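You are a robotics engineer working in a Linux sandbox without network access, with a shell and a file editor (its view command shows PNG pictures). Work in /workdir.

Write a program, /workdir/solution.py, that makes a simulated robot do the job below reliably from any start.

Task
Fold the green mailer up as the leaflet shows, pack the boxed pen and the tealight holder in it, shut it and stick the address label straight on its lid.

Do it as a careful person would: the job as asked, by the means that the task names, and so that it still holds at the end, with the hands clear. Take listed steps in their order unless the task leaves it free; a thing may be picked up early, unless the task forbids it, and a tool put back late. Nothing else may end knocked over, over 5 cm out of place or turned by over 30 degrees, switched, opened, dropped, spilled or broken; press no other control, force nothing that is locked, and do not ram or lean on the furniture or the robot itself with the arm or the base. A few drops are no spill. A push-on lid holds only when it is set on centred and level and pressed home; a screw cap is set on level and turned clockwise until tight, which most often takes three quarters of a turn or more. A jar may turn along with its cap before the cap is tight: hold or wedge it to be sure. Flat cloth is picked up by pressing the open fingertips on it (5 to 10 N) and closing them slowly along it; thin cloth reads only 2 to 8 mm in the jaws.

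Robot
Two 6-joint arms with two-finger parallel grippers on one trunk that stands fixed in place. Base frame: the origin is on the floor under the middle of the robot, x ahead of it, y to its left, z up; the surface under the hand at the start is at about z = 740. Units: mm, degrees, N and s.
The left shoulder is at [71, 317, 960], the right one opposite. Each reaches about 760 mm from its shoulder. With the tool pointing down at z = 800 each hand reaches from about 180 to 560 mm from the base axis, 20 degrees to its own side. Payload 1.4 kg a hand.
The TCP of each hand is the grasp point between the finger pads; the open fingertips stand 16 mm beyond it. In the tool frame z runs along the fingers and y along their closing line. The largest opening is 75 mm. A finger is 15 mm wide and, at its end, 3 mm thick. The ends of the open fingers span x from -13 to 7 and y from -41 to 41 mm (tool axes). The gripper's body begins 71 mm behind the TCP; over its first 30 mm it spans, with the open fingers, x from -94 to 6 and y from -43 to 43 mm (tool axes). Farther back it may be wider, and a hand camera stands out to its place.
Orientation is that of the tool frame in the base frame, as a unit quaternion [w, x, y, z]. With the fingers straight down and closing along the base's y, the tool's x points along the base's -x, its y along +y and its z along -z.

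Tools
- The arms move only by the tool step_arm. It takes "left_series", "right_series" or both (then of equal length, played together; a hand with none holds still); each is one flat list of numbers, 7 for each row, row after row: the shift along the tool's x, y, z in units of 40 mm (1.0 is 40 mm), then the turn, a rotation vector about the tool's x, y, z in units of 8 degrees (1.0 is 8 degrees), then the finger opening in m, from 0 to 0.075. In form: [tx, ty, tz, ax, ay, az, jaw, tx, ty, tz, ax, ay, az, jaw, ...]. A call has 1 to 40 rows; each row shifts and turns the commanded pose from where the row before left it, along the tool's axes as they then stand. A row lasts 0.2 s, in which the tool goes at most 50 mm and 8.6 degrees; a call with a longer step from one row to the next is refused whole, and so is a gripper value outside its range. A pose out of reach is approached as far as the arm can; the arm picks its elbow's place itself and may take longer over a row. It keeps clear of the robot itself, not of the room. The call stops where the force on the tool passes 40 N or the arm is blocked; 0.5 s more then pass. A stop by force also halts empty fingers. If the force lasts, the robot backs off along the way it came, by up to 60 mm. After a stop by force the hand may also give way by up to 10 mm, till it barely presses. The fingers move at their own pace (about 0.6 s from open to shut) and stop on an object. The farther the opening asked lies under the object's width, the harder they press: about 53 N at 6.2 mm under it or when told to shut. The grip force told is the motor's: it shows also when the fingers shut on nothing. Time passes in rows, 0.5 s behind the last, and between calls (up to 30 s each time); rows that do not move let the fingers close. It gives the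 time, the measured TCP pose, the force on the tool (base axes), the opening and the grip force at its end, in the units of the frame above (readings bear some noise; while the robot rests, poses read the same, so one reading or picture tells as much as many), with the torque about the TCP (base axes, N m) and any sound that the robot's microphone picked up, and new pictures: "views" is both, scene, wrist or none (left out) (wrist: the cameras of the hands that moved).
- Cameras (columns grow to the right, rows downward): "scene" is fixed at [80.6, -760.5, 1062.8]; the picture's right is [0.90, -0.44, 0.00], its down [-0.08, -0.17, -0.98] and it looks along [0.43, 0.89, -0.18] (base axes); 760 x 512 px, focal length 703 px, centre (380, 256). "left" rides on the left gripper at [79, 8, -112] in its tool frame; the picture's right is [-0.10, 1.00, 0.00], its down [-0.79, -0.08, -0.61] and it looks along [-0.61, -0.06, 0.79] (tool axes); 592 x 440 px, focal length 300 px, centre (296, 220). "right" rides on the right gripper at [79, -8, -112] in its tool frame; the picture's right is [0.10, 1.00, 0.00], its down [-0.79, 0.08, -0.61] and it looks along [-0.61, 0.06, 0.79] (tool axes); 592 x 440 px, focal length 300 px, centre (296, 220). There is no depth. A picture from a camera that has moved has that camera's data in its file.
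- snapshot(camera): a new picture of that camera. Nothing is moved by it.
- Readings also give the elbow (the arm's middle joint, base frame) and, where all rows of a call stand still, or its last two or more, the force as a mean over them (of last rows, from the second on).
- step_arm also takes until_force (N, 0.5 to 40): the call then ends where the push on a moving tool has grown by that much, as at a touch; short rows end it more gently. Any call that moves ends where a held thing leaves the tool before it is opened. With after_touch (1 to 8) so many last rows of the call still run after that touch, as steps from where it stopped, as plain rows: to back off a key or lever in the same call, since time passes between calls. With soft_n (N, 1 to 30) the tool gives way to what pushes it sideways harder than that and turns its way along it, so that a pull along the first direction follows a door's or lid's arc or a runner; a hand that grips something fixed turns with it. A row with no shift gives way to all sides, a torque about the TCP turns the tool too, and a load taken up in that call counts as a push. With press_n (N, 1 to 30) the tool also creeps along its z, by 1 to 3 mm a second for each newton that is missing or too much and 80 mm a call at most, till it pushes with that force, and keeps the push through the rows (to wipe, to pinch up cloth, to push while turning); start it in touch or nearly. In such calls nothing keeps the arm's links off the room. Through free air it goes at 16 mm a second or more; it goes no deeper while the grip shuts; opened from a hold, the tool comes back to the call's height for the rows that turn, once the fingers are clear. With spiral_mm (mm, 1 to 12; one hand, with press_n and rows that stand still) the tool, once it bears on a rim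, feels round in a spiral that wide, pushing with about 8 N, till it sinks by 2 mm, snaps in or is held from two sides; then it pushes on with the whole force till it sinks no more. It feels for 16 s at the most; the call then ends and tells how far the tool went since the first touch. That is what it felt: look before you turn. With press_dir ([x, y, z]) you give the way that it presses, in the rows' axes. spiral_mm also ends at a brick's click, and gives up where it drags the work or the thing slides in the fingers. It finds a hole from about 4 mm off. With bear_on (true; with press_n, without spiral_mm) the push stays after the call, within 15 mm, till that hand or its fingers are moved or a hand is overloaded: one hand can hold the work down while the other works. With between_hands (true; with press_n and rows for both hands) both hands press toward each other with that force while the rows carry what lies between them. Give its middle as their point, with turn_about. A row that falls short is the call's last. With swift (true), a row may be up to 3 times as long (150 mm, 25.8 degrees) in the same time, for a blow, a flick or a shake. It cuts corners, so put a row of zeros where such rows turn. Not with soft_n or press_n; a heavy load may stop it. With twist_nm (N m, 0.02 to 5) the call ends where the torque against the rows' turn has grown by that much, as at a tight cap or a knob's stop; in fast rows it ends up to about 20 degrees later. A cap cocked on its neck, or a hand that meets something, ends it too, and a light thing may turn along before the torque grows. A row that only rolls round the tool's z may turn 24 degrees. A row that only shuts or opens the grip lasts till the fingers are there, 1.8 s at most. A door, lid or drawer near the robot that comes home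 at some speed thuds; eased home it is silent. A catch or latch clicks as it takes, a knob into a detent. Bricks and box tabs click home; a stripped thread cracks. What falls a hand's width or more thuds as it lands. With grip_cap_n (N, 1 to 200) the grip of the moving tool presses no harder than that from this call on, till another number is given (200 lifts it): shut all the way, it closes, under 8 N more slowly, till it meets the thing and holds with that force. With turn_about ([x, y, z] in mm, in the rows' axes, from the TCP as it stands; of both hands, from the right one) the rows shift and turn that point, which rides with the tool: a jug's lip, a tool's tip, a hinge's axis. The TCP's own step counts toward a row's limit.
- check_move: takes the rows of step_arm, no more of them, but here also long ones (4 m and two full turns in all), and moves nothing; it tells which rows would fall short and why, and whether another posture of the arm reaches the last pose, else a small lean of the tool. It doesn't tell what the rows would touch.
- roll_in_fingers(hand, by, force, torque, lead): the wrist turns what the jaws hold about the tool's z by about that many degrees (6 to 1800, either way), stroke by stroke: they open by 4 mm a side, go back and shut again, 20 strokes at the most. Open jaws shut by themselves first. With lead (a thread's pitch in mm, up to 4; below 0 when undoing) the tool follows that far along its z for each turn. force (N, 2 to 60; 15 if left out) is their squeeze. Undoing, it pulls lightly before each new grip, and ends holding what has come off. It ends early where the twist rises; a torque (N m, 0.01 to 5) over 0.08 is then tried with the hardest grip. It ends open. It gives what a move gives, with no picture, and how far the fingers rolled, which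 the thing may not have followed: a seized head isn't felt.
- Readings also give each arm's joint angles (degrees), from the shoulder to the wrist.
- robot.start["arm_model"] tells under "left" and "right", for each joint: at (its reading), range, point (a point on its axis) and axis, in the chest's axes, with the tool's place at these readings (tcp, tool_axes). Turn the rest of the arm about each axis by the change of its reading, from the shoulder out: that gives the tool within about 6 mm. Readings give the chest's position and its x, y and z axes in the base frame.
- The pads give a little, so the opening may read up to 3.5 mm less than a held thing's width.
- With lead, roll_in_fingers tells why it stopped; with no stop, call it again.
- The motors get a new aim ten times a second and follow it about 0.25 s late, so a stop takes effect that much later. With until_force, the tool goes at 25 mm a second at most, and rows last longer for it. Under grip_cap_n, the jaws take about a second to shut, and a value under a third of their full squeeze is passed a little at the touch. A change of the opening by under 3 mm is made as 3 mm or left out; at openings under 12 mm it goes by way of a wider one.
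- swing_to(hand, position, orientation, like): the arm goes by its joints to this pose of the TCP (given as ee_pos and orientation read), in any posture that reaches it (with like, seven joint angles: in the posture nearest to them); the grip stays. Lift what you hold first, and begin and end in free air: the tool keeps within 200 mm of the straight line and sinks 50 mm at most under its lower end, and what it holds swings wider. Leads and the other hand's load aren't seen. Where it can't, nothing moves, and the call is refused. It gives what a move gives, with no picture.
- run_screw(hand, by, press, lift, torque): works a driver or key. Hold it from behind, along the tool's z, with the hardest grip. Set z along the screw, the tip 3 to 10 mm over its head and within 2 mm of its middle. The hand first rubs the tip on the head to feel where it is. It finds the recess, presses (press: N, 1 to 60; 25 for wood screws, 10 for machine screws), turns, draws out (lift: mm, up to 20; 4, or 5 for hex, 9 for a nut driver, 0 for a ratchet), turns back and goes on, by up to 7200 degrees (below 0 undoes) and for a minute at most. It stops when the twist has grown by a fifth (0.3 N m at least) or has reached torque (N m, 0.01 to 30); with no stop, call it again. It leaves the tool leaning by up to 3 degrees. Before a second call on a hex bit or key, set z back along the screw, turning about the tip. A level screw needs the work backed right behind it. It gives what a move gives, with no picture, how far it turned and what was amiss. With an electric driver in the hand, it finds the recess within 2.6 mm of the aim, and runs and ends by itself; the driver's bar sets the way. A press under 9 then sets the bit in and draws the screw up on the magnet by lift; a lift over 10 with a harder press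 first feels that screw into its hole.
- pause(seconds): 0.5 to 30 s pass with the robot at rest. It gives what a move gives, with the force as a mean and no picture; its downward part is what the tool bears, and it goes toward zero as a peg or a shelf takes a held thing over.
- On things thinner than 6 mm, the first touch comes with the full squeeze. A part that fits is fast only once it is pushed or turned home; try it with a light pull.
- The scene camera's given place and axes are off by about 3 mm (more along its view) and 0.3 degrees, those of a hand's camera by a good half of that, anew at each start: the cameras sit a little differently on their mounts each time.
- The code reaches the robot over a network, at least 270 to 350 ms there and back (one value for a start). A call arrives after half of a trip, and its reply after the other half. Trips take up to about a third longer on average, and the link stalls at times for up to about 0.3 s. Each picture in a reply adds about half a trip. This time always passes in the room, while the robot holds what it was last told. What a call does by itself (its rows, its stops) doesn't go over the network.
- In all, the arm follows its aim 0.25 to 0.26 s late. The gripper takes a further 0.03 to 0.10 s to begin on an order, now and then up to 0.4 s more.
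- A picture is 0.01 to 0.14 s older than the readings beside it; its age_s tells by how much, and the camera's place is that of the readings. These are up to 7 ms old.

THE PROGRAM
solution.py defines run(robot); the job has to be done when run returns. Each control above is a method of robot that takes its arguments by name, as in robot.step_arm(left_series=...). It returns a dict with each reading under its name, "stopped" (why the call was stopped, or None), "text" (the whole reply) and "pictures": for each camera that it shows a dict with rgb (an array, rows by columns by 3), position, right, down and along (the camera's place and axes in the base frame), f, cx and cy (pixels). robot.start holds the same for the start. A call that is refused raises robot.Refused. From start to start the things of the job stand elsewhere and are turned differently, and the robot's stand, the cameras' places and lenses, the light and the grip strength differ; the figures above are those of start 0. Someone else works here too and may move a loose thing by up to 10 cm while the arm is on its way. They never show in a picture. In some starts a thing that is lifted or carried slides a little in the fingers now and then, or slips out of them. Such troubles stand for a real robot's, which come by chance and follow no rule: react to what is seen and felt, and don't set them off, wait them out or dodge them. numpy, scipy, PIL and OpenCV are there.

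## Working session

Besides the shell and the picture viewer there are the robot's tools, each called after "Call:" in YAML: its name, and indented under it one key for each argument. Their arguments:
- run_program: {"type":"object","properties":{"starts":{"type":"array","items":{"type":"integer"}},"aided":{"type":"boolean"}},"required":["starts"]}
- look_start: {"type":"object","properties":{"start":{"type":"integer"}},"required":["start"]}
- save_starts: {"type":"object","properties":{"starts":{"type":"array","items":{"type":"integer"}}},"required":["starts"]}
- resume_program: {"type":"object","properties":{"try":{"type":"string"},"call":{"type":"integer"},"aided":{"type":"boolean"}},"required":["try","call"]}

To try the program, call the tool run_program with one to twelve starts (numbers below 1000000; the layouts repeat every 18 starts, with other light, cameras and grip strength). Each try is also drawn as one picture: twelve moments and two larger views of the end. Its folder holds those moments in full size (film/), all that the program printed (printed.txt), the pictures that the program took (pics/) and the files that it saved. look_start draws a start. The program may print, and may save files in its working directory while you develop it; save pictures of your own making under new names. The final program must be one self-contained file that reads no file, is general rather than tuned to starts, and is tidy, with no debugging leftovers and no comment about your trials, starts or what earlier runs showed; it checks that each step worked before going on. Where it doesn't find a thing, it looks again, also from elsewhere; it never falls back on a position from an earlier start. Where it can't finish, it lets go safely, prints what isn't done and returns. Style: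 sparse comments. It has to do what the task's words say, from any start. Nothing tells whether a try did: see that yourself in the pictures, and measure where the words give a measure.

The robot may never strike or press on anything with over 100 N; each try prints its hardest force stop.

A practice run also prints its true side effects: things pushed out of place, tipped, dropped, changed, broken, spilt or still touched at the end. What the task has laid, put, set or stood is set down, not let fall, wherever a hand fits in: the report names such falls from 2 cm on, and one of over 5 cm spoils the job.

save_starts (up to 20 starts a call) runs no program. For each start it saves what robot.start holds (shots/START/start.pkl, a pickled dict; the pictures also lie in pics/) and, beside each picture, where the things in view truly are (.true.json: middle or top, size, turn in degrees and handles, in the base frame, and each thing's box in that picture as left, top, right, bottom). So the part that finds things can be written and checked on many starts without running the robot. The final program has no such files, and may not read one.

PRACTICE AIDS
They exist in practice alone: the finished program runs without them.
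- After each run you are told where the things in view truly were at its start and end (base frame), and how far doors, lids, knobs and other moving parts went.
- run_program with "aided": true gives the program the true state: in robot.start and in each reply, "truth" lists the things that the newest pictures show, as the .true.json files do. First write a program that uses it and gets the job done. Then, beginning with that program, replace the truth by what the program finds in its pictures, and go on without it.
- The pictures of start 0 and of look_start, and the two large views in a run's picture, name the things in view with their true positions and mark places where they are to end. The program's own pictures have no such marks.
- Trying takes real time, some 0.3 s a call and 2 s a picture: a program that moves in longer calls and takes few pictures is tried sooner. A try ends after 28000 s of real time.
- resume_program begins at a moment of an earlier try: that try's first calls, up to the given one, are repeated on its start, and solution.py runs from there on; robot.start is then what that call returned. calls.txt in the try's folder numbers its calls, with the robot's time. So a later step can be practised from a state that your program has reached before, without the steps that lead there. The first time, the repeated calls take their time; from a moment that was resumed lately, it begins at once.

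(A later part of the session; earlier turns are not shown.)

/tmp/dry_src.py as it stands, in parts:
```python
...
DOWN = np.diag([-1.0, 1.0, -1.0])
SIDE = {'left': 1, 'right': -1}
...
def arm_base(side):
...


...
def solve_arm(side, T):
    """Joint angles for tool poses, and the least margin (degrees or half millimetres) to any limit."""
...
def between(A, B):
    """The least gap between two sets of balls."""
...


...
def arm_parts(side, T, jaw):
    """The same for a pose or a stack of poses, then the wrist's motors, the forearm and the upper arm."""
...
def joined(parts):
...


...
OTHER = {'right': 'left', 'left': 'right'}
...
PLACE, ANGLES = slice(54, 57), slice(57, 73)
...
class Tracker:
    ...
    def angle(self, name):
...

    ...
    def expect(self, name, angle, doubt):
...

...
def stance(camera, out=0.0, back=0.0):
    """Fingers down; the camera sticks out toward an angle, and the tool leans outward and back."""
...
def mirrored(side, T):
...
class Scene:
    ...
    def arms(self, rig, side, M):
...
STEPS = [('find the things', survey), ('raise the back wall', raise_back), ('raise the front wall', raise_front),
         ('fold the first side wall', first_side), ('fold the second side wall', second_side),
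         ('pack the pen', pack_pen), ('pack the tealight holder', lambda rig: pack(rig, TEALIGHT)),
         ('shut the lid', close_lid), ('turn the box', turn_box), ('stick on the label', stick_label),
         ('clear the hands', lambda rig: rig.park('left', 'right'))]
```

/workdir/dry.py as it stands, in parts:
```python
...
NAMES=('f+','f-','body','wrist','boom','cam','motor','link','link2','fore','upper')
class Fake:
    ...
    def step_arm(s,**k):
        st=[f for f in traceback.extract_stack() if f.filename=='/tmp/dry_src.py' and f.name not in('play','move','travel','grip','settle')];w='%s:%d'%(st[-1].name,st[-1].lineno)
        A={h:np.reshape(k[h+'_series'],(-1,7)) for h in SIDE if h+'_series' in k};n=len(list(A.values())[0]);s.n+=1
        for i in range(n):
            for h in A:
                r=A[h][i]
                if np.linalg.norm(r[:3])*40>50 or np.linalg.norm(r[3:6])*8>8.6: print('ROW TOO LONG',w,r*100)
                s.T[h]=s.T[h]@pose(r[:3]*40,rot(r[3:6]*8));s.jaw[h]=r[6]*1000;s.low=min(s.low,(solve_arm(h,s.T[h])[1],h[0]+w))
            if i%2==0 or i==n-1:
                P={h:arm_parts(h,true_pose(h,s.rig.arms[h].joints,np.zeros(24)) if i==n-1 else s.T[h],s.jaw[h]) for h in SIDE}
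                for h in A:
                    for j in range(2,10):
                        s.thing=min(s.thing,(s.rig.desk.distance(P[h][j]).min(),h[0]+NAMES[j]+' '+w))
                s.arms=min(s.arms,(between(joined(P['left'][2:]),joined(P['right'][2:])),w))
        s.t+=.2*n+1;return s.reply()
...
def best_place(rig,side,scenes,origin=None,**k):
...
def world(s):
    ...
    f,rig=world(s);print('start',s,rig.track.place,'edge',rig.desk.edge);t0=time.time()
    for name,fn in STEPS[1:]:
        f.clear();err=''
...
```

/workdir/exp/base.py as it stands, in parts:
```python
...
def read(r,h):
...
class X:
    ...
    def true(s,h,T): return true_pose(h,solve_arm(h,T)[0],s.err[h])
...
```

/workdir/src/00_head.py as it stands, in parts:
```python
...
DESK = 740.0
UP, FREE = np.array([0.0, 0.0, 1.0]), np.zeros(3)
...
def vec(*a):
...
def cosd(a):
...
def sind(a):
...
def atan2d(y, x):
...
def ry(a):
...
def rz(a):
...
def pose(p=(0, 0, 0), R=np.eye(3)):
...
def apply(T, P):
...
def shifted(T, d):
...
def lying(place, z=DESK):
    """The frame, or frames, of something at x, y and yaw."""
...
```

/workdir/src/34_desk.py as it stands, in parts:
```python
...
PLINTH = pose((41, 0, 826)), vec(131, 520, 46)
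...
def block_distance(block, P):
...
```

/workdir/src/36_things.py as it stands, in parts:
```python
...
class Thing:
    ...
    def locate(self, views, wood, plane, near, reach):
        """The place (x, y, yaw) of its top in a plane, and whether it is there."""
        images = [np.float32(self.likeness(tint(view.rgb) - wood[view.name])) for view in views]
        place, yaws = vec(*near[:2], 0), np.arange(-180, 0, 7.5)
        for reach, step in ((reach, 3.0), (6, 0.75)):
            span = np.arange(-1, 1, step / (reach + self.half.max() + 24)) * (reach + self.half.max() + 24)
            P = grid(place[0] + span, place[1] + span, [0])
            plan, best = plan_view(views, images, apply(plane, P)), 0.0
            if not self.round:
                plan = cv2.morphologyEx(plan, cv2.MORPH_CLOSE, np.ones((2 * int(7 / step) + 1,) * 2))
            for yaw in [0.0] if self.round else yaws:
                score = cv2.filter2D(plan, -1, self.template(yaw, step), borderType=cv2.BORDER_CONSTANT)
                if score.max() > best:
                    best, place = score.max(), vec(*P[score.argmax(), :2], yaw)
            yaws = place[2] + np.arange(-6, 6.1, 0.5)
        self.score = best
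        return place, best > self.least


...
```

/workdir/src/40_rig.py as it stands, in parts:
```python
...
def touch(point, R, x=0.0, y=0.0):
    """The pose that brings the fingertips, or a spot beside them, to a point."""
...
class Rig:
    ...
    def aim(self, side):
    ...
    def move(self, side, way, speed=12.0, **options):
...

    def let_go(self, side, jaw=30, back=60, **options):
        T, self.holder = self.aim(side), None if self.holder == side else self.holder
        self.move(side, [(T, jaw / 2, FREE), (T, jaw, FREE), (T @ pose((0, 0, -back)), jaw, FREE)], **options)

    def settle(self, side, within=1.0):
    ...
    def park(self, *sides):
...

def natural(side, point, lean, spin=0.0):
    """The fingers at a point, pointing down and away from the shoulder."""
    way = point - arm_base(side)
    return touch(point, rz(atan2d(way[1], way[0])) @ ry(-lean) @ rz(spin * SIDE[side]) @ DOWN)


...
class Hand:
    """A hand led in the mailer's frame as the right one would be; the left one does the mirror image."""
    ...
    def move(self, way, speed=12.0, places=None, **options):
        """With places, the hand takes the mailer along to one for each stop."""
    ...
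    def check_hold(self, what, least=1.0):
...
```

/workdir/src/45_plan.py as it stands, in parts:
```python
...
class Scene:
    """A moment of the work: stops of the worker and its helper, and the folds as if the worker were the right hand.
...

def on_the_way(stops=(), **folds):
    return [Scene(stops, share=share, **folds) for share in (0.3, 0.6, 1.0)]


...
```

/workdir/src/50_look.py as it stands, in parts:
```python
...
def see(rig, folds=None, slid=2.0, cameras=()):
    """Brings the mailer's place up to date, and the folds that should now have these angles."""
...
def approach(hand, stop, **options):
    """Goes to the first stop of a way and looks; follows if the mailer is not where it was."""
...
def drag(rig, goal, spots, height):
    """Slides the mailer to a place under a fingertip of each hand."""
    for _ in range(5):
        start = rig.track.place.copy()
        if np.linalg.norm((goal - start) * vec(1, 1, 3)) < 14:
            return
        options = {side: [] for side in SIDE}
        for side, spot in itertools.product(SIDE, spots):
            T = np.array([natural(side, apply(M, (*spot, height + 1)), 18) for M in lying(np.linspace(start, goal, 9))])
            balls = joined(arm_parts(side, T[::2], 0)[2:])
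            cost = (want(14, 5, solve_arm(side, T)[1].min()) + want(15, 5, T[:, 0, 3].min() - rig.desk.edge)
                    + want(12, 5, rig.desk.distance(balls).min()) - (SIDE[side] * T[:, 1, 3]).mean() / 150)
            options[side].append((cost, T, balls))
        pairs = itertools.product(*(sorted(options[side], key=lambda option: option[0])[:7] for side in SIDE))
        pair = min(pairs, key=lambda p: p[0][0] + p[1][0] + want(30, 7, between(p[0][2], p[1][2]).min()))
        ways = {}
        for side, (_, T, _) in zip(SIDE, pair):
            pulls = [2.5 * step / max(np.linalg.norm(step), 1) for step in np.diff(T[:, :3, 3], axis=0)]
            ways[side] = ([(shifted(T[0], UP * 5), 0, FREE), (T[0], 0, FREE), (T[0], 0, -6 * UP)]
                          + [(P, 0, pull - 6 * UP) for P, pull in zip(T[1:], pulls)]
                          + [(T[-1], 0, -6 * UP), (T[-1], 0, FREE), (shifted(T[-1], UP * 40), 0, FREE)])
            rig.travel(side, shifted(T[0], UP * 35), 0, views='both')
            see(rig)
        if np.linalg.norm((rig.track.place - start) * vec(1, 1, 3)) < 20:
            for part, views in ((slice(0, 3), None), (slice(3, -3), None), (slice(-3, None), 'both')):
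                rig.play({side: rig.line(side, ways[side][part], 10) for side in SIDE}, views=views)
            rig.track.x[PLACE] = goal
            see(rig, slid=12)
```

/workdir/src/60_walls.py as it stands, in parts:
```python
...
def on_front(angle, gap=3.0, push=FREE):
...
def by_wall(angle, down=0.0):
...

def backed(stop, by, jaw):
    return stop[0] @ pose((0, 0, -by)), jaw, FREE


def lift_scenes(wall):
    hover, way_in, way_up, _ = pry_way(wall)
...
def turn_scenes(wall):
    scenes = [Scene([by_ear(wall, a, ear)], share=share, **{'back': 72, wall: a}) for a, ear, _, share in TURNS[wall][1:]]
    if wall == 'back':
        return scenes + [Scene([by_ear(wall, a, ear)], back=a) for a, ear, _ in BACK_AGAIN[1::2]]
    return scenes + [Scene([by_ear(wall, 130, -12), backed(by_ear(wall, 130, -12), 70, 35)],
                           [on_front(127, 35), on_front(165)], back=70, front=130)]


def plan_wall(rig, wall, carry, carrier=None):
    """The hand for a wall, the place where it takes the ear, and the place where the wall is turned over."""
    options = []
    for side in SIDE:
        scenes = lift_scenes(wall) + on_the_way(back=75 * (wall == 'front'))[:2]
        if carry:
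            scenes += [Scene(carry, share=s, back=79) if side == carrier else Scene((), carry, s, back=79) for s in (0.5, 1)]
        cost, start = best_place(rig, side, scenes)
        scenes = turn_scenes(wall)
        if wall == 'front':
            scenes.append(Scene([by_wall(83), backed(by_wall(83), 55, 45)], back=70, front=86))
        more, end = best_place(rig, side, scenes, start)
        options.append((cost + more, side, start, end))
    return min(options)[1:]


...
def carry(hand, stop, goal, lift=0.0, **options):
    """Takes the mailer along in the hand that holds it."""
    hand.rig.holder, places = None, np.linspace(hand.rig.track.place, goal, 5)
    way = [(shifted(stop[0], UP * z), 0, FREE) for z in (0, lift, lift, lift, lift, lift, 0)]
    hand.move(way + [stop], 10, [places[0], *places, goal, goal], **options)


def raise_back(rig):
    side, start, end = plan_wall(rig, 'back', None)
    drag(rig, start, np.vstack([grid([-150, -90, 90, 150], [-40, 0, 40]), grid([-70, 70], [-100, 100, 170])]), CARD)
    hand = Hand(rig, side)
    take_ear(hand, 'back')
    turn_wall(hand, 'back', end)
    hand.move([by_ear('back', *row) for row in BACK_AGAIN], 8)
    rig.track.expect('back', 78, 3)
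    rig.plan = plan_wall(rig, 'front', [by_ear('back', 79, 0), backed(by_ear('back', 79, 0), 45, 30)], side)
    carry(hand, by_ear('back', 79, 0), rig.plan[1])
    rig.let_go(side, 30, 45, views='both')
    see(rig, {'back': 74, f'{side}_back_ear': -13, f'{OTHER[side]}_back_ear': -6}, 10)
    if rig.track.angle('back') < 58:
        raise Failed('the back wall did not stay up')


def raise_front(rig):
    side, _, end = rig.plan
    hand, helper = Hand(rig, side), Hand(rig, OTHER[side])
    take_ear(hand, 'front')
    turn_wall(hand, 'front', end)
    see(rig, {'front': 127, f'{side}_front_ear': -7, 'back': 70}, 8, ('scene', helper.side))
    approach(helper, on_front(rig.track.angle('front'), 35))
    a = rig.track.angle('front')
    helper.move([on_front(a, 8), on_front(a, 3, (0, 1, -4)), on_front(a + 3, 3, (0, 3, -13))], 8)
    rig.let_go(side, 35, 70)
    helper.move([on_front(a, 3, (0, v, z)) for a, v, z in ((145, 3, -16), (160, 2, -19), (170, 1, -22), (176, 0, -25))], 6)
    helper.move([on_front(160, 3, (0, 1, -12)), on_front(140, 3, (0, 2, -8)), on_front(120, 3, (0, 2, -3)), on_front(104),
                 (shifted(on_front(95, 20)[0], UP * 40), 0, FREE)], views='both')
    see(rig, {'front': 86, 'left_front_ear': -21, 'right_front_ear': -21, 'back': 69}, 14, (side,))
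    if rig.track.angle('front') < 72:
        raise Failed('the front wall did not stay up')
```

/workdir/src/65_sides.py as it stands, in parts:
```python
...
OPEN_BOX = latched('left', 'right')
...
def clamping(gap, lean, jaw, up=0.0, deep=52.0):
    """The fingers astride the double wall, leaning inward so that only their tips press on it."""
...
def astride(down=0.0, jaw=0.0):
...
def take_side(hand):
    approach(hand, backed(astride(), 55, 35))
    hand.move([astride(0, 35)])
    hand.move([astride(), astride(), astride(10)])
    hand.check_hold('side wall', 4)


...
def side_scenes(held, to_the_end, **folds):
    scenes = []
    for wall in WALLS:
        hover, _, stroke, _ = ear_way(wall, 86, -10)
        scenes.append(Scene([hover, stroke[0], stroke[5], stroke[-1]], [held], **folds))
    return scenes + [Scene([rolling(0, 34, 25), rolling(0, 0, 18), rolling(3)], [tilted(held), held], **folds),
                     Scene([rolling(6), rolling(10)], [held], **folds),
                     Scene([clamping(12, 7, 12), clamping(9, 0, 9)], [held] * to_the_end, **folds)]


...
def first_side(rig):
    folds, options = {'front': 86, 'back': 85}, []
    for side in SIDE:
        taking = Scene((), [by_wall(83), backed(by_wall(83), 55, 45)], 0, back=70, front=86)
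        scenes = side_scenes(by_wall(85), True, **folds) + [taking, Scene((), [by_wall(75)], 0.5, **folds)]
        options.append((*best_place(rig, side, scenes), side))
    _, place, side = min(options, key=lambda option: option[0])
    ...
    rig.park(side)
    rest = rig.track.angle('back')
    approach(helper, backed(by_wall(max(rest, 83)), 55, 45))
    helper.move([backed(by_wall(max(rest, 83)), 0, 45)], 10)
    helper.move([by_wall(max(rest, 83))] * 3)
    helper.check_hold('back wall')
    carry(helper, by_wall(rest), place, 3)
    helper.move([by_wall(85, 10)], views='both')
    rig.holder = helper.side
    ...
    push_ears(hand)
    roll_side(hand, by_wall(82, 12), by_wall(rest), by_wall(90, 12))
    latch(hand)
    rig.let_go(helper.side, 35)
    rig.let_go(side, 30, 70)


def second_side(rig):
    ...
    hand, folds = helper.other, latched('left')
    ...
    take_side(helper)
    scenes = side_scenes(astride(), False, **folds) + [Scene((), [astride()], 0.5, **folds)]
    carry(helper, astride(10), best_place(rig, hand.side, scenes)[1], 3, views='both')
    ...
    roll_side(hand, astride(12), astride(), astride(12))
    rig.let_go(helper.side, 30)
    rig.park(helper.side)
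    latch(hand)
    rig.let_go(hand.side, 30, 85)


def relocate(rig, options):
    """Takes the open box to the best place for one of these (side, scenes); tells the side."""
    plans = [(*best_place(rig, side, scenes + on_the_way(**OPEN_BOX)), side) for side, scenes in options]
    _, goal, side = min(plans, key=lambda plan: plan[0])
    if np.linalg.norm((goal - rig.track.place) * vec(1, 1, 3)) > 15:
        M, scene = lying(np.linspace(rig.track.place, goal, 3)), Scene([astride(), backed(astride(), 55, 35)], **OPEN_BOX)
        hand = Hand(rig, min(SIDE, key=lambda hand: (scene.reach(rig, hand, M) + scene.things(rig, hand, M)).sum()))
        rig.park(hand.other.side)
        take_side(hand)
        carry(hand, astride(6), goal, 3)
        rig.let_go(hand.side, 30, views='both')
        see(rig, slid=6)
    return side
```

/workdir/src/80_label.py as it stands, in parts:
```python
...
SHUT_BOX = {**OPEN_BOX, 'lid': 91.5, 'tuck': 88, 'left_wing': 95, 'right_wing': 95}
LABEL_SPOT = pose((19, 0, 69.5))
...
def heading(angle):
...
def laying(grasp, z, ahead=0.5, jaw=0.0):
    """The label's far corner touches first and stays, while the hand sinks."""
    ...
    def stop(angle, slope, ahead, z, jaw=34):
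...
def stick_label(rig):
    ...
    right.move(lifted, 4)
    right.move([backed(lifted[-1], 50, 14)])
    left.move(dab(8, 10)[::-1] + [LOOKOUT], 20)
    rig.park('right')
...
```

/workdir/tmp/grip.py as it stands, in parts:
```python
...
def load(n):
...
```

```bash
cd /workdir && python3 - <<'E'
import re
def sub(f,a,b,n=1):
    s=open(f).read();assert s.count(a)>=1,(f,a);open(f,'w').write(s.replace(a,b) if n==0 else s.replace(a,b,n))
sub('src/36_things.py',"        self.score = best\n","")
sub('src/40_rig.py','''    def let_go(self, side, jaw=30, back=60, **options):
        T, self.holder = self.aim(side), None if self.holder == side else self.holder
        self.move(side, [(T, jaw / 2, FREE), (T, jaw, FREE), (T @ pose((0, 0, -back)), jaw, FREE)], **options)
''','''    def let_go(self, side, jaw=30, back=0.0, up=0.0, **options):
        T, self.holder = self.aim(side), None if self.holder == side else self.holder
        away = shifted(T @ pose((0, 0, -back)), UP * up)
        self.move(side, [(T, jaw / 2, FREE), (T, jaw, FREE), (away, jaw, FREE)], **options)
''')
sub('src/40_rig.py','''def natural(side, point, lean, spin=0.0):
    """The fingers at a point, pointing down and away from the shoulder."""
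    way = point - arm_base(side)
    return touch(point, rz(atan2d(way[1], way[0])) @ ry(-lean) @ rz(spin * SIDE[side]) @ DOWN)
''','''def natural(side, point, lean, spin=0.0, inward=0.0):
    """The fingers at a point, pointing down and away from the shoulder."""
    way = point - arm_base(side)
    return touch(point, rz(atan2d(way[1], way[0]) - inward * SIDE[side]) @ ry(-lean) @ rz(spin * SIDE[side]) @ DOWN)


def backed(stop, by, jaw):
    return stop[0] @ pose((0, 0, -by)), jaw, FREE


def raised(stop, by, jaw):
    return shifted(stop[0], UP * by), jaw, FREE
''')
sub('src/60_walls.py','''def backed(stop, by, jaw):
    return stop[0] @ pose((0, 0, -by)), jaw, FREE


''','')
sub('src/45_plan.py','''def on_the_way(stops=(), **folds):
    return [Scene(stops, share=share, **folds) for share in (0.3, 0.6, 1.0)]
''','''def on_the_way(stops=(), by_helper=False, **folds):
    return [Scene(*(((), stops) if by_helper else (stops, ())), share, **folds) for share in (0.3, 0.6, 1.0)]
''')
sub('src/60_walls.py','''        scenes = lift_scenes(wall) + on_the_way(back=75 * (wall == 'front'))[:2]
        if carry:
            scenes += [Scene(carry, share=s, back=79) if side == carrier else Scene((), carry, s, back=79) for s in (0.5, 1)]
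''','''        scenes = lift_scenes(wall) + on_the_way(carry, side != carrier, back=79 * (wall == 'front'))
''')
sub('src/60_walls.py',"def plan_wall(rig, wall, carry, carrier=None):","def plan_wall(rig, wall, carry=(), carrier=None):")
sub('src/60_walls.py',"plan_wall(rig, 'back', None)","plan_wall(rig, 'back')")
sub('src/60_walls.py',"[on_front(127, 35), on_front(165)], back=70, front=130)]","[on_front(127, 35), on_front(165), raised(on_front(95, 12), 25, 0)], back=70, front=130)]")
sub('src/60_walls.py',"(shifted(on_front(95, 20)[0], UP * 40), 0, FREE)]","raised(on_front(95, 12), 25, 0)]")
sub('src/60_walls.py',"way = [(shifted(stop[0], UP * z), 0, FREE) for z in","way = [raised(stop, z, 0) for z in")
sub('src/65_sides.py',"approach(hand, backed(astride(), 55, 35))","approach(hand, raised(astride(), 45, 35))")
sub('src/65_sides.py','''        scenes = side_scenes(by_wall(85), True, **folds) + [taking, Scene((), [by_wall(75)], 0.5, **folds)]
''','''        scenes = side_scenes(by_wall(85), True, **folds) + on_the_way([by_wall(80)], True, **folds) + [taking]
''')
sub('src/65_sides.py','''    rest = rig.track.angle('back')
    approach(helper, backed(by_wall(max(rest, 83)), 55, 45))
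    helper.move([backed(by_wall(max(rest, 83)), 0, 45)], 10)
    helper.move([by_wall(max(rest, 83))] * 3)
    helper.check_hold('back wall')
    carry(helper, by_wall(rest), place, 3)
''','''    approach(helper, backed(by_wall(83), 55, 45))
    helper.move([backed(by_wall(83), 0, 45)], 10)
    helper.move([by_wall(83)] * 3 + [by_wall(85, 10)])
    helper.check_hold('back wall')
    carry(helper, by_wall(80), place, 3)
''')
sub('src/65_sides.py',"by_wall(82, 12), by_wall(rest), by_wall(90, 12)","by_wall(82, 12), by_wall(80), by_wall(90, 12)")
sub('src/65_sides.py','''    rig.let_go(helper.side, 35)
    rig.let_go(side, 30, 70)
''','''    rig.let_go(helper.side, 35, 55)
    rig.let_go(side, 30, up=68)
''')
sub('src/65_sides.py',"side_scenes(astride(), False, **folds) + [Scene((), [astride()], 0.5, **folds)]","side_scenes(astride(), False, **folds) + on_the_way([astride(), raised(astride(), 45, 30)], True, **folds)")
sub('src/65_sides.py',"    rig.let_go(helper.side, 30)\n","    rig.let_go(helper.side, 30, up=45)\n")
sub('src/65_sides.py',"rig.let_go(hand.side, 30, 85)","rig.let_go(hand.side, 30, up=68)")
sub('src/65_sides.py',"Scene([clamping(12, 7, 12), clamping(9, 0, 9)], [held]","Scene([clamping(12, 7, 12), raised(clamping(9, 0, 9), 68, 30)], [held]")
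s=open('src/65_sides.py').read();i=s.index('def relocate');s=s[:i]+'''def relocate(rig, options):
    """Takes the open box to the best place for one of these (side, scenes); tells the side."""
    plans, stops = [], [astride(), raised(astride(), 45, 35)]
    for (side, scenes), carrier in itertools.product(options, SIDE):
        way = on_the_way(stops, carrier != side, **OPEN_BOX)
        plans.append((*best_place(rig, side, scenes + way + [Scene(way[0].work, way[0].helper, 0, **OPEN_BOX)]), side, carrier))
    _, goal, side, carrier = min(plans, key=lambda plan: plan[0])
    if np.linalg.norm((goal - rig.track.place) * vec(1, 1, 3)) > 15:
        rig.park(OTHER[carrier])
        take_side(Hand(rig, carrier))
        carry(Hand(rig, carrier), astride(6), goal, 3)
        rig.let_go(carrier, 30, up=45, views='both')
        see(rig, slid=6)
    return side
''';open('src/65_sides.py','w').write(s)
sub('src/50_look.py','''        for side, spot in itertools.product(SIDE, spots):
            T = np.array([natural(side, apply(M, (*spot, height + 1)), 18) for M in lying(np.linspace(start, goal, 9))])
''','''        for side, spot, (lean, inward) in itertools.product(SIDE, spots, ((18, 0), (28, 20), (18, -40))):
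            T = np.array([natural(side, apply(M, (*spot, height + 1)), lean, 0, inward)
                          for M in lying(np.linspace(start, goal, 9))])
''')
sub('src/50_look.py',"[:7] for side in SIDE","[:12] for side in SIDE")
sub('src/80_label.py','''    right.move([backed(lifted[-1], 50, 14)])
''','')
E
python3 dry.py 0 1 2 5 > /tmp/a.txt & python3 dry.py 8 11 13 15 17 > /tmp/b.txt; wait; cat /tmp/a.txt /tmp/b.txt
```

```text
start 0 [387. 110. -75.] edge 276.0
   first side wall [373. 160. -75.] thing 3 rbody roll_side:1504 
   box [427.  74. -35.] arms 16 drag:1233 
   label [427.  74. -35.] arms 4 stick_label:1910 
   calls 191 t 541 cpu 35
start 1 [298. -50. -93.] edge 156.0
   second side wall [407.  80. -80.] ik 2 rapproach:1204 
   box [413.  67. -38.] arms 16 drag:1233 
   label [413.  67. -38.] arms -5 stick_label:1910 
   calls 190 t 540 cpu 32
start 2 [482. 130. -61.] edge 324.0
   first side wall [420.  60. -80.] thing 6 rlink2 roll_side:1511 
   second side wall [413. 153. -80.] ik 8 rpush_ears:1493 thing 0 rbody roll_side:1504 
   box [473. 126. -18.] ik 7 rdrag:1237 arms 1 drag:1233 
   label [473. 126. -18.] arms -3 stick_label:1910 
   calls 191 t 550 cpu 34
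start 5 [396.  44. -21.] edge 186.0
   second side wall [446.  14. -90.] thing -15 rcam carry:1373 
   box [413.  67. -38.] arms 16 drag:1233 
   label [413.  67. -38.] arms 4 stick_label:1910 
   calls 191 t 545 cpu 32
start 8 [339.   6. -57.] edge 156.0
   front wall [346.   7. -80.] thing -3 lcam raise_front:1402 
   box [413.  67. -38.] arms 16 drag:1233 
   label [413.  67. -38.] ik 4 rstick_label:1897 arms 2 stick_label:1908 FAILED the right arm does not reach there stick_label:1910 move:1072 steps:1067
   calls 176 t 482 cpu 31
start 11 [ 396. -167.  -57.] edge 186.0
   back wall [440. -60. -62.] thing 3 rcam drag:1237 
   front wall [340. -27. -85.] thing -3 lcam raise_front:1403 
   second side wall [400. -20. -88.] ik 4 rpark:1026 
   pen [373.  73. -85.] ik 2 lpack:1677 
   box [413.  67. -38.] arms -19 drag:1237 
   label [413.  67. -38.] ik 5 rstick_label:1897 arms 2 stick_label:1908 FAILED the right arm does not reach there stick_label:1910 move:1072 steps:1067
   calls 180 t 493 cpu 32
start 13 [ 318. -145.  -64.] edge 180.0
   front wall [333. -86. -85.] thing -9 lcam raise_front:1402 
   second side wall [400. -54. -92.] ik 4 rpark:1026 
   label [407.  27. -38.] ik 6 rtake_label:1864 thing -17 rcam take_label:1864 FAILED the right arm does not reach there stick_label:1895 take_label:1872 move:951
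   calls 173 t 477 cpu 33
start 15 [ 403.   55. -123.] edge 180.0
   front wall [340.   6. -98.] thing -3 rcam raise_front:1402 
   second side wall [426.  -7. -95.] thing -3 rcam carry:1373 
   box [413.  67. -38.] arms 16 drag:1233 
   label [413.  67. -38.] arms -4 stick_label:1910 
   calls 192 t 549 cpu 33
start 17 [ 444.   53. -103.] edge 324.0
   back wall [ 460.   33. -125.] thing 5 rlink2 take_ear:1349 
   box [473. 126. -18.] ik 7 rdrag:1237 arms 1 drag:1233 
   label [473. 126. -18.] arms 4 stick_label:1910 
   calls 190 t 537 cpu 33
```

```bash
cd /workdir && sed -n '1204p;1233p;1237p;1373p;1402p;1403p;1504p;1897p;1908p;1910p' /tmp/dry_src.py; grep -n "def stick_label" -A22 /tmp/dry_src.py | cut -c1-120; grep -n "label\|def " exp/e5.py | head -60
```

```text
        hand.travel(stop, views='both', **options)
            rig.travel(side, shifted(T[0], UP * 35), 0, views='both')
                rig.play({side: rig.line(side, ways[side][part], 10) for side in SIDE}, views=views)
    hand.move(way + [stop], 10, [places[0], *places, goal, goal], **options)
    helper.move([on_front(a, 3, (0, v, z)) for a, v, z in ((145, 3, -16), (160, 2, -19), (170, 1, -22), (176, 0, -25))], 6)
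    helper.move([on_front(160, 3, (0, 1, -12)), on_front(140, 3, (0, 2, -8)), on_front(120, 3, (0, 2, -3)), on_front(104),
    hand.move([rolling(0, 34, 18), rolling(0, 0, 18)], 10)
    right.travel(laying(grasp, 75), pace=0.6)
    left.move(dab(15, 28) + dab(15, 28)[:1] + dab(8, 10))
    right.move(lifted, 4)
1893:def stick_label(rig):
1894-    right, left = Hand(rig, 'right'), Hand(rig, 'left')
1895-    grasp = take_label(rig)
1896-    rig.arms['right'].load = [grid([-25, 25], [0], [40, 70], [20])]
1897-    right.travel(laying(grasp, 75), pace=0.6)
1898-    approach(left, LOOKOUT)
1899-    for _ in range(2):
1900-        right.move([laying(grasp, 65)])
1901-        rig.settle('right')
1902-        grasp = in_hand(rig, grasp)
1903-    rig.arms['right'].load = []
1904-    right.move([laying(grasp, 60)])
1905-    rig.settle('right')
1906-    right.move([laying(grasp, z) for z in (50, 45, 38, 32, 26, 20, 14, 8)], 5)
1907-    left.travel(dabbing(15, 28, 35))
1908-    left.move(dab(15, 28) + dab(15, 28)[:1] + dab(8, 10))
1909-    lifted = [(shifted(laying(grasp, 7, ahead)[0], UP * 5), 14, FREE) for ahead in (0.5, 0.5, 0.5, -8, -16, -28, -4
1910-    right.move(lifted, 4)
1911-    left.move(dab(8, 10)[::-1] + [LOOKOUT], 20)
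1912-    rig.park('right')
1913-    left.travel(dabbing(23, 35, 30))
1914-    for v in (35, 12, -12, -35):
1915-        left.move([stop for u in (23, 0, -23) for stop in dab(u, v) + dab(u, v)[:1]], 10)
1:def slant(az,el,cam):
4:def lab(rig):
5:    t=rig.robot.things['address label'];m=rig.robot.things['green mailer'];P=apply(inv(mailer_frame(true_place(rig)-rig.gauge)),t['centre'])
6:    print('    label',P,wrap(t['yaw']-m['yaw']),t['tilt'],t.get('foot_top_z'),{k:v for k,v in t.items() if k not in('name','centre','size','yaw','tilt','foot_top_z','box')})
7:def spin_box(rig,goal=(420,-20,-20)):
10:    def at(side,s,z): return natural(side,apply(mailer_frame(start+s*miss),spot*SIDE[side]+UP*(70+z)),18,-25) @ pose()
11:    def lean(side,T): return turn_about(apply(T,TIP),vec(-12*SIDE[side],0,0))@T
13:    def path(side):
17:def pick_label(rig,az=75,el=45,cam=1):
18:    t=rig.robot.things['address label'];M=pose(vec(*t['centre'])+np.r_[rig.gauge[:2],0],rz(t['yaw']));R=slant(az,el,cam);w=Hand(rig,'right',M)
23:    t=rig.robot.things['address label'];c=apply(inv(rig.tool('right')),vec(*t['centre'])+np.r_[rig.gauge[:2],0])-TIP
25:def in_hand(rig):
26:    snap(rig,'right');t=rig.robot.things['address label'];T=rig.tool('right');c=apply(inv(T),vec(*t['centre'])+np.r_[rig.gauge[:2],0])-TIP
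29:def lay_at(rig,eps,z,d=0):
32:def lay(rig):
37:def pin(rig):
41:def free(rig):
46:STEPS+=[('spin_box',spin_box),('pick_label',pick_label),('lay',lay),('pin',pin),('free',free)]
```

```bash
cd /workdir && python3 - <<'E'
s=open('dry.py').read()
s=s.replace("s.arms=min(s.arms,(between(joined(P['left'][2:]),joined(P['right'][2:])),w))","""g=between(joined(P['left'][2:]),joined(P['right'][2:]))
                if g<min(s.arms[0],30): s.arms=min((between(a,b),NAMES[i+2]+'-'+NAMES[j+2]+' '+w) for i,a in enumerate(P['left'][2:]) for j,b in enumerate(P['right'][2:]))""")
s=s.replace("for name,fn in STEPS[1:]:","""FROM=[a[2:] for a in sys.argv if a[:2]=='--']
    if FROM:
        rig.track.x[PLACE]=max(400,rig.desk.edge+90),40,-85
        for n,v in SHUT_BOX.items(): rig.track.expect(n,v,2)
    for name,fn in STEPS[1:] if not FROM else STEPS[int(FROM[0]):]:""")
open('dry.py','w').write(s)
E
sed -n 1,46p exp/e5.py | cut -c1-260; python3 dry.py --8 0 2 8 11 13
```

```text
def slant(az,el,cam):
    z=vec(sind(az)*cosd(el),cosd(az)*cosd(el),-sind(el));x=cam*vec(cosd(az),-sind(az),0)
    return np.c_[x,np.cross(z,x),z]
def lab(rig):
    t=rig.robot.things['address label'];m=rig.robot.things['green mailer'];P=apply(inv(mailer_frame(true_place(rig)-rig.gauge)),t['centre'])
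    print('    label',P,wrap(t['yaw']-m['yaw']),t['tilt'],t.get('foot_top_z'),{k:v for k,v in t.items() if k not in('name','centre','size','yaw','tilt','foot_top_z','box')})
def spin_box(rig,goal=(420,-20,-20)):
    cheat(rig);start=rig.track.place.copy();miss=np.subtract(goal,start);a=start[2]+miss[2]/2+90
    spot=rz(-a)@vec(-70,0,0)
    def at(side,s,z): return natural(side,apply(mailer_frame(start+s*miss),spot*SIDE[side]+UP*(70+z)),18,-25) @ pose()
    def lean(side,T): return turn_about(apply(T,TIP),vec(-12*SIDE[side],0,0))@T
    for side in SIDE: rig.travel(side,lean(side,at(side,0,30)),jaw=0)
    def path(side):
        S=np.linspace(0,1,11);way=[unit(at(side,s+.01,0)[:3,3]-at(side,s,0)[:3,3]) for s in S]
        return rig.line(side,[lean(side,T) for T in [at(side,0,5),at(side,0,1)]+[at(side,s,1) for s in S]+[at(side,1,1),at(side,1,1),at(side,1,40)]],push=[(0,0,0),(0,0,-6)]+[w*2.5-UP*6 for w in way]+[-UP*4,(0,0,0),(0,0,0)],speed=10)
    together(rig,{side:path(side) for side in SIDE},views='both');cheat(rig);say(rig,'spun');print(rig.track.place);rig.park('left')
def pick_label(rig,az=75,el=45,cam=1):
    t=rig.robot.things['address label'];M=pose(vec(*t['centre'])+np.r_[rig.gauge[:2],0],rz(t['yaw']));R=slant(az,el,cam);w=Hand(rig,'right',M)
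    way=vec(sind(az),cosd(az),0);p=vec(-18,-34,2);at=lambda d,z:w.put(p+d*way+z*UP,R)
    w.travel(at(-30,45),jaw=34);step(w,[at(-25,0)],'beside');rig.settle('right');step(w,[at(0,0)],'in',speed=5)
    jaws(rig,0,'right')
    step(w,[at(2,12),at(8,35),at(10,90)],'up90',speed=5,views='both');lab(rig)
    t=rig.robot.things['address label'];c=apply(inv(rig.tool('right')),vec(*t['centre'])+np.r_[rig.gauge[:2],0])-TIP
    rig.az=az-(atan2d(-c[0],c[2])*-1+(az-atan2d(18,34)));print('centre in tool',c,'az',rig.az)
def in_hand(rig):
    snap(rig,'right');t=rig.robot.things['address label'];T=rig.tool('right');c=apply(inv(T),vec(*t['centre'])+np.r_[rig.gauge[:2],0])-TIP
    az=90-atan2d(np.tan(np.radians(atan2d(T[1,2],T[0,2])-t['yaw']))*cosd(t['tilt']),1);rig.az=az
    rig.p=-vec(c[2]*sind(az)+c[0]*cosd(az),c[2]*cosd(az)-c[0]*sind(az),0);print('az',az,'pinch',rig.p)
def lay_at(rig,eps,z,d=0):
    w=Hand(rig,'right',rig.track.M@pose((19,0,69.5)));way=vec(sind(rig.az),cosd(rig.az),0);L=(vec(32,43,0)-rig.p)@way
    return w,w.put(rig.p+z*UP+(d+L-np.sqrt(L*L-min(z,L*sind(eps+7))**2))*way,slant(rig.az,eps,1))
def lay(rig):
    in_hand(rig);cheat(rig);w,T=lay_at(rig,32,80)
    rig.travel('left',natural('left',apply(rig.track.M,(30,60,170)),15,-65),jaw=0)
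    w.travel(T,pace=.6);rig.settle('right');snap(rig,'left');lab(rig)
    for Z in ((60,50,45),(38,32,26,20),(14,8)): step(w,[lay_at(rig,32,z,.5)[1] for z in Z],'z=%d'%Z[-1],speed=5,views='scene');lab(rig)
def pin(rig):
    cheat(rig);at=lambda u,v,z:natural('left',apply(rig.track.M,(19+u,v,69.5+z)),18,-65);h=Hand(rig,'left')
    h.travel(at(15,28,35));step(h,[at(15,28,4)],'over',views='both');step(h,[at(15,28,1),at(15,28,1)],'pinned',push=[(0,0,-3),(0,0,-6)]);lab(rig)
    step(h,[at(15,28,1),at(15,28,12),at(8,0,12),at(8,0,3),at(8,0,1),at(8,0,1)],'pinned2',push=[(0,0,0)]*4+[(0,0,-3),(0,0,-6)],views='both');lab(rig)
def free(rig):
    w,T=lay_at(rig,32,8);up=T[:3,1]*np.sign(T[2,1])
    step(w,[shifted(T,up*5)]*3,'open',jaw=14,views='both');lab(rig)
    for d in (-8,-16,-28,-45): step(w,[shifted(lay_at(rig,32,7,d)[1],up*5)],'d=%d'%d,speed=4,views='both');snap(rig,'left');lab(rig)
    rise(rig,'right',50);rig.park('right');rise(rig,'left',60);snap(rig,'scene','left');lab(rig)
STEPS+=[('spin_box',spin_box),('pick_label',pick_label),('lay',lay),('pin',pin),('free',free)]
start 0 [387. 110. -75.] edge 276.0
   label [420.  67. -38.] arms 3 body-body stick_label:1910 
   calls 29 t 97 cpu 2
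start 2 [482. 130. -61.] edge 324.0
   box [473. 126. -18.] ik 8 rdrag:1237 
   label [473. 126. -18.] arms -3 body-body stick_label:1910 
   calls 29 t 100 cpu 2
start 8 [339.   6. -57.] edge 156.0
   label [413.  67. -38.] ik 4 rstick_label:1897 arms 1 body-body stick_label:1908 FAILED the right arm does not reach there stick_label:1910 move:1072 steps:1067
   calls 19 t 55 cpu 1
start 11 [ 396. -167.  -57.] edge 186.0
   label [413.  60. -38.] ik 8 rstick_label:1897 arms 1 body-body stick_label:1908 FAILED the right arm does not reach there stick_label:1910 move:1072 steps:1067
   calls 19 t 55 cpu 1
start 13 [ 318. -145.  -64.] edge 180.0
   label [406. -14. -28.] ik 7 rtake_label:1864 thing -17 rcam take_label:1864 FAILED the right arm does not reach there stick_label:1895 take_label:1872 move:951
   calls 7 t 23 cpu 1
```

```bash
cd /workdir && cat > tmp/lb.py <<'E'
import sys;sys.argv=sys.argv[:1]
exec(open('/workdir/dry.py').read().split("if __name__")[0])
def slanting2(angle,slope,cam):
    z, x = heading(angle) * cosd(slope) - UP * sind(slope), cam*heading(angle + 90)
    return np.c_[x, np.cross(z, x), z]
import json,glob
f,rig=world(0)
for s in range(18):
    tr=[t for g in glob.glob('/workdir/shots/%d/pics/*.true.json'%s) for t in (lambda j:j if isinstance(j,list) else j.get('things',[]))(json.load(open(g)))]
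    L=[t for t in tr if t['name']=='address label']
    if not L: print(s,'none');continue
    pl=vec(*L[0]['centre'][:2],L[0]['yaw']);o=[]
    for az,el,cam in itertools.product((45,60,75,90,105),(35,45,55),(1,-1)):
        T=np.array([lying(pl,DESK+75)@touch(vec(-13,-33,2)+a*heading(az)+z*UP,slanting2(az,el,cam)) for a,z in ((-30,30),(-27,0),(0,0),(10,60))])
        b=joined(arm_parts('right',T,34)[2:-1]);room=(block_distance(PLINTH,b[...,:3])-b[...,3]).min();ik=solve_arm('right',T)[1].min()
        if min(room,ik)>3: o.append('%d/%d%s(%d,%d)'%(az,el,'+-'[cam<0],ik,room))
    print(s,pl,*o[:9],len(o))
E
python3 tmp/lb.py
```

```text
0 [ 386. -282.  -76.] 45/35+(21,18) 45/45+(24,41) 45/55+(29,62) 60/35+(33,21) 60/45+(38,42) 60/55+(40,61) 75/35+(33,32) 75/45+(42,49) 75/55+(42,66) 15
1 [ 275. -364. -118.] 45/35+(33,12) 45/45+(31,30) 45/55+(30,39) 60/35+(22,12) 60/45+(29,30) 60/55+(32,44) 75/35+(13,19) 75/45+(20,33) 75/55+(25,45) 16
2 [ 456. -284.  -97.] 45/35+(33,90) 45/45+(43,105) 45/55+(47,122) 60/35+(29,108) 60/45+(33,119) 60/55+(33,132) 75/35+(4,135) 75/45+(13,142) 75/55+(19,149) 10
3 [ 360. -433. -111.] 45/35+(30,25) 45/45+(33,42) 45/55+(36,58) 60/35+(33,47) 60/45+(43,58) 60/55+(47,70) 75/35+(27,76) 75/45+(33,81) 75/55+(35,87) 14
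4 [ 301. -356.  -84.] 60/35+(17,10) 60/45+(18,15) 60/55+(21,20) 75/35+(31,12) 75/45+(29,30) 75/55+(30,44) 90/35+(27,12) 90/45+(33,30) 90/55+(36,44) 12
5 [ 385. -324.  -63.] 45/45+(6,43) 45/55+(14,58) 45/55-(6,32) 60/35+(12,18) 60/45+(17,40) 60/55+(23,61) 75/35+(28,21) 75/45+(31,42) 75/55+(34,61) 15
6 [ 424. -467.  -68.] 45/35+(6,44) 45/35-(8,23) 45/45+(13,71) 45/45-(16,53) 45/55+(23,93) 45/55-(26,67) 60/35+(12,48) 60/35-(4,32) 60/45+(20,68) 22
7 [ 321. -441.  -96.] 45/35+(4,12) 45/45+(9,30) 45/55+(15,38) 60/35+(18,12) 60/45+(22,30) 60/55+(25,44) 75/35+(33,15) 75/45+(34,32) 75/55+(36,47) 15
8 [ 224. -367.  -96.] 90/35+(20,12) 90/45+(25,22) 90/55+(28,22) 105/35+(14,12) 105/45+(19,30) 105/55+(24,39) 6
9 [ 436. -338.  -69.] 45/35+(12,57) 45/45+(18,81) 45/45-(7,62) 45/55+(27,103) 45/55-(13,78) 60/35+(26,59) 60/45+(31,78) 60/55+(37,98) 75/35+(34,69) 17
10 [ 244. -358. -105.] 60/45+(26,4) 60/55+(24,7) 75/35+(21,12) 75/45+(26,30) 75/55+(30,36) 90/35+(14,12) 90/45+(20,30) 90/55+(24,44) 105/35+(8,20) 11
11 [ 280. -463.  -92.] 60/35+(3,6) 60/45+(7,10) 60/55+(12,14) 75/35+(17,12) 75/45+(19,30) 75/55+(23,42) 90/35+(32,12) 90/45+(31,30) 90/55+(33,44) 12
12 [ 368. -435.  -89.] 45/35+(6,13) 45/45+(13,33) 45/55+(20,52) 45/55-(8,10) 60/35+(21,19) 60/45+(25,38) 60/55+(30,55) 75/35+(33,36) 75/45+(39,50) 16
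13 [ 266. -524.  -70.] 90/45+(7,9) 90/55+(15,12) 105/35+(16,12) 105/45+(20,30) 105/55+(25,41) 5
14 [ 373. -443.  -67.] 45/45-(5,3) 45/55+(11,50) 45/55-(14,17) 60/45+(7,34) 60/55+(16,53) 60/55-(10,12) 75/35+(13,16) 75/45+(18,36) 75/55+(25,55) 15
15 [ 321. -381. -123.] 45/35+(33,17) 45/45+(40,34) 45/55+(41,49) 60/35+(20,40) 60/45+(27,50) 60/55+(31,60) 75/35+(8,69) 75/45+(16,72) 75/55+(23,75) 12
16 [ 341. -307.  -94.] 45/35+(30,12) 45/45+(31,30) 45/55+(33,44) 60/35+(33,12) 60/45+(40,31) 60/55+(41,46) 75/35+(20,23) 75/45+(27,39) 75/55+(31,53) 14
17 [ 409. -340.  -97.] 45/35+(33,46) 45/45+(41,64) 45/55+(44,82) 60/35+(33,63) 60/45+(43,77) 60/55+(44,91) 75/35+(22,90) 75/45+(28,98) 75/55+(31,107) 13
```

```bash
cd /workdir && cat > tmp/lb2.py <<'E'
import sys;sys.argv=sys.argv[:1]
exec(open('/workdir/dry.py').read().split("if __name__")[0])
res=[]
for cam,out,back in itertools.product(range(0,181,15),(-10,0,10,17),(0,10,20)):
    R=stance(cam,out,back);gaps=[];iks=[]
    for g,places in (((-16,-28,56),[(413,67,-45),(473,126,-25)]),((-16,-33,70),[(413,67,-38),(473,126,-18)]),((-16,-43,85),[(413,40,-22)]),((-16,-49,100),[(406,-14,-10)])):
        for p in places:
            M=lying(vec(*p));Rr=[arm_parts('right',M@T,14) for T in (laying(g,8)[0],shifted(laying(g,7,-30)[0],UP*5))]
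            for u,v in ((15,28),(12,8)):
                T=M@mirrored('left',touch(apply(LABEL_SPOT,(u,v,1))*vec(-1,1,1),R));L=arm_parts('left',T,0)
                iks.append(solve_arm('left',T)[1]);gaps.append(min(between(joined(L),joined(r)) for r in Rr))
    res.append((min(min(gaps),min(iks)),cam,out,back,np.array(gaps),np.array(iks)))
res.sort(key=lambda r:-r[0])
for r in res[:8]: print(*r)
E
python3 tmp/lb2.py; python3 - <<'E'
import json,glob
for g in glob.glob('/workdir/shots/6/pics/*.true.json'):
    j=json.load(open(g));j=j if isinstance(j,list) else j.get('things')
    for t in j:
        if 'feeder' in t['name'] or 'label' in t['name']: print(g[-22:],t)
E
```

```text
18.0062380183403 45 10 10 [50. 33. 50. 33. 43. 35. 43. 35. 34. 29. 18. 18.] [35. 38. 26. 28. 37. 39. 28. 30. 36. 36. 29. 26.]
15.365498241886591 45 10 20 [52. 36. 52. 36. 48. 39. 48. 39. 35. 31. 15. 15.] [29. 32. 23. 26. 33. 36. 28. 30. 40. 40. 39. 37.]
15.083351290638419 90 0 10 [31. 24. 31. 24. 34. 25. 34. 25. 35. 29. 16. 17.] [15. 18. 19. 22. 22. 24. 21. 22. 27. 28. 20. 17.]
14.921079299337919 45 10 0 [41. 30. 41. 30. 37. 29. 37. 29. 30. 26. 19. 16.] [40. 42. 28. 29. 40. 41. 27. 28. 32. 31. 19. 15.]
12.822831652156133 60 10 0 [38. 28. 38. 28. 33. 26. 33. 26. 25. 22. 13. 14.] [42. 43. 32. 34. 42. 43. 32. 32. 36. 34. 21. 17.]
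12.601793565452425 75 0 10 [42. 28. 42. 28. 38. 30. 43. 30. 41. 35. 21. 21.] [21. 23. 14. 16. 23. 25. 16. 17. 23. 23. 16. 13.]
11.507712123882797 30 10 20 [55. 36. 55. 36. 51. 40. 55. 40. 43. 34. 21. 12.] [24. 29. 19. 22. 29. 33. 24. 27. 36. 37. 38. 36.]
11.106285836937218 75 0 20 [46. 31. 46. 31. 38. 33. 49. 33. 42. 37. 18. 18.] [15. 18. 11. 14. 19. 21. 15. 17. 26. 27. 25. 23.]
cs/000_scene.true.json {'name': 'address label', 'centre': [424.0, -467.0, 815.0], 'size': [64.0, 86.0, 0.0], 'yaw': -68.0, 'tilt': 0, 'foot_top_z': [814.0, 816.0], 'box': [456, 380, 564, 429]}
cs/000_right.true.json {'name': 'address label', 'centre': [424.0, -467.0, 815.0], 'size': [64.0, 86.0, 0.0], 'yaw': -68.0, 'tilt': 0, 'foot_top_z': [814.0, 816.0], 'box': [0, 178, 79, 251]}
ics/000_left.true.json {'name': 'address label', 'centre': [424.0, -467.0, 815.0], 'size': [64.0, 86.0, 0.0], 'yaw': -68.0, 'tilt': 0, 'foot_top_z': [814.0, 816.0]}
```

```bash
cd /workdir && ls runs | tail -15; ls runs/073_start3/pics | head -30; rm -f /tmp/m.png; python3 - <<'E'
import cv2,numpy as np,glob,json
out=[]
for s in (6,14,12):
    j=json.load(open('/workdir/shots/%d/pics/000_scene.true.json'%s));j=j if isinstance(j,list) else j.get('things')
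    b=[t for t in j if t['name']=='address label'][0].get('box')
    if not b: continue
    im=cv2.imread('/workdir/shots/%d/pics/000_scene.png'%s);x,y=(b[0]+b[2])//2,(b[1]+b[3])//2
    c=cv2.getRectSubPix(im,(220,170),(x,y+15));out.append(cv2.resize(c,None,fx=2,fy=2,interpolation=cv2.INTER_CUBIC))
cv2.imwrite('/tmp/m.png',np.hstack(out))
E
```

```text
068_start3
069_start3
070_start3
071_start3
072_start3
073_start3
074_start0
074_start1
074_start11
074_start13
074_start15
074_start17
074_start2
074_start5
074_start8
269_right.json
269_right.png
269_scene.json
269_scene.png
270_right.json
270_right.png
276_left.json
276_left.png
277_scene.json
277_scene.png
278_scene.json
278_scene.png
279_scene.json
279_scene.png
281_left.json
281_left.png
281_scene.json
281_scene.png
283_left.json
283_left.png
283_scene.json
283_scene.png
284_right.json
284_right.png
284_scene.json
284_scene.png
285_right.json
285_right.png
285_scene.json
285_scene.png
```

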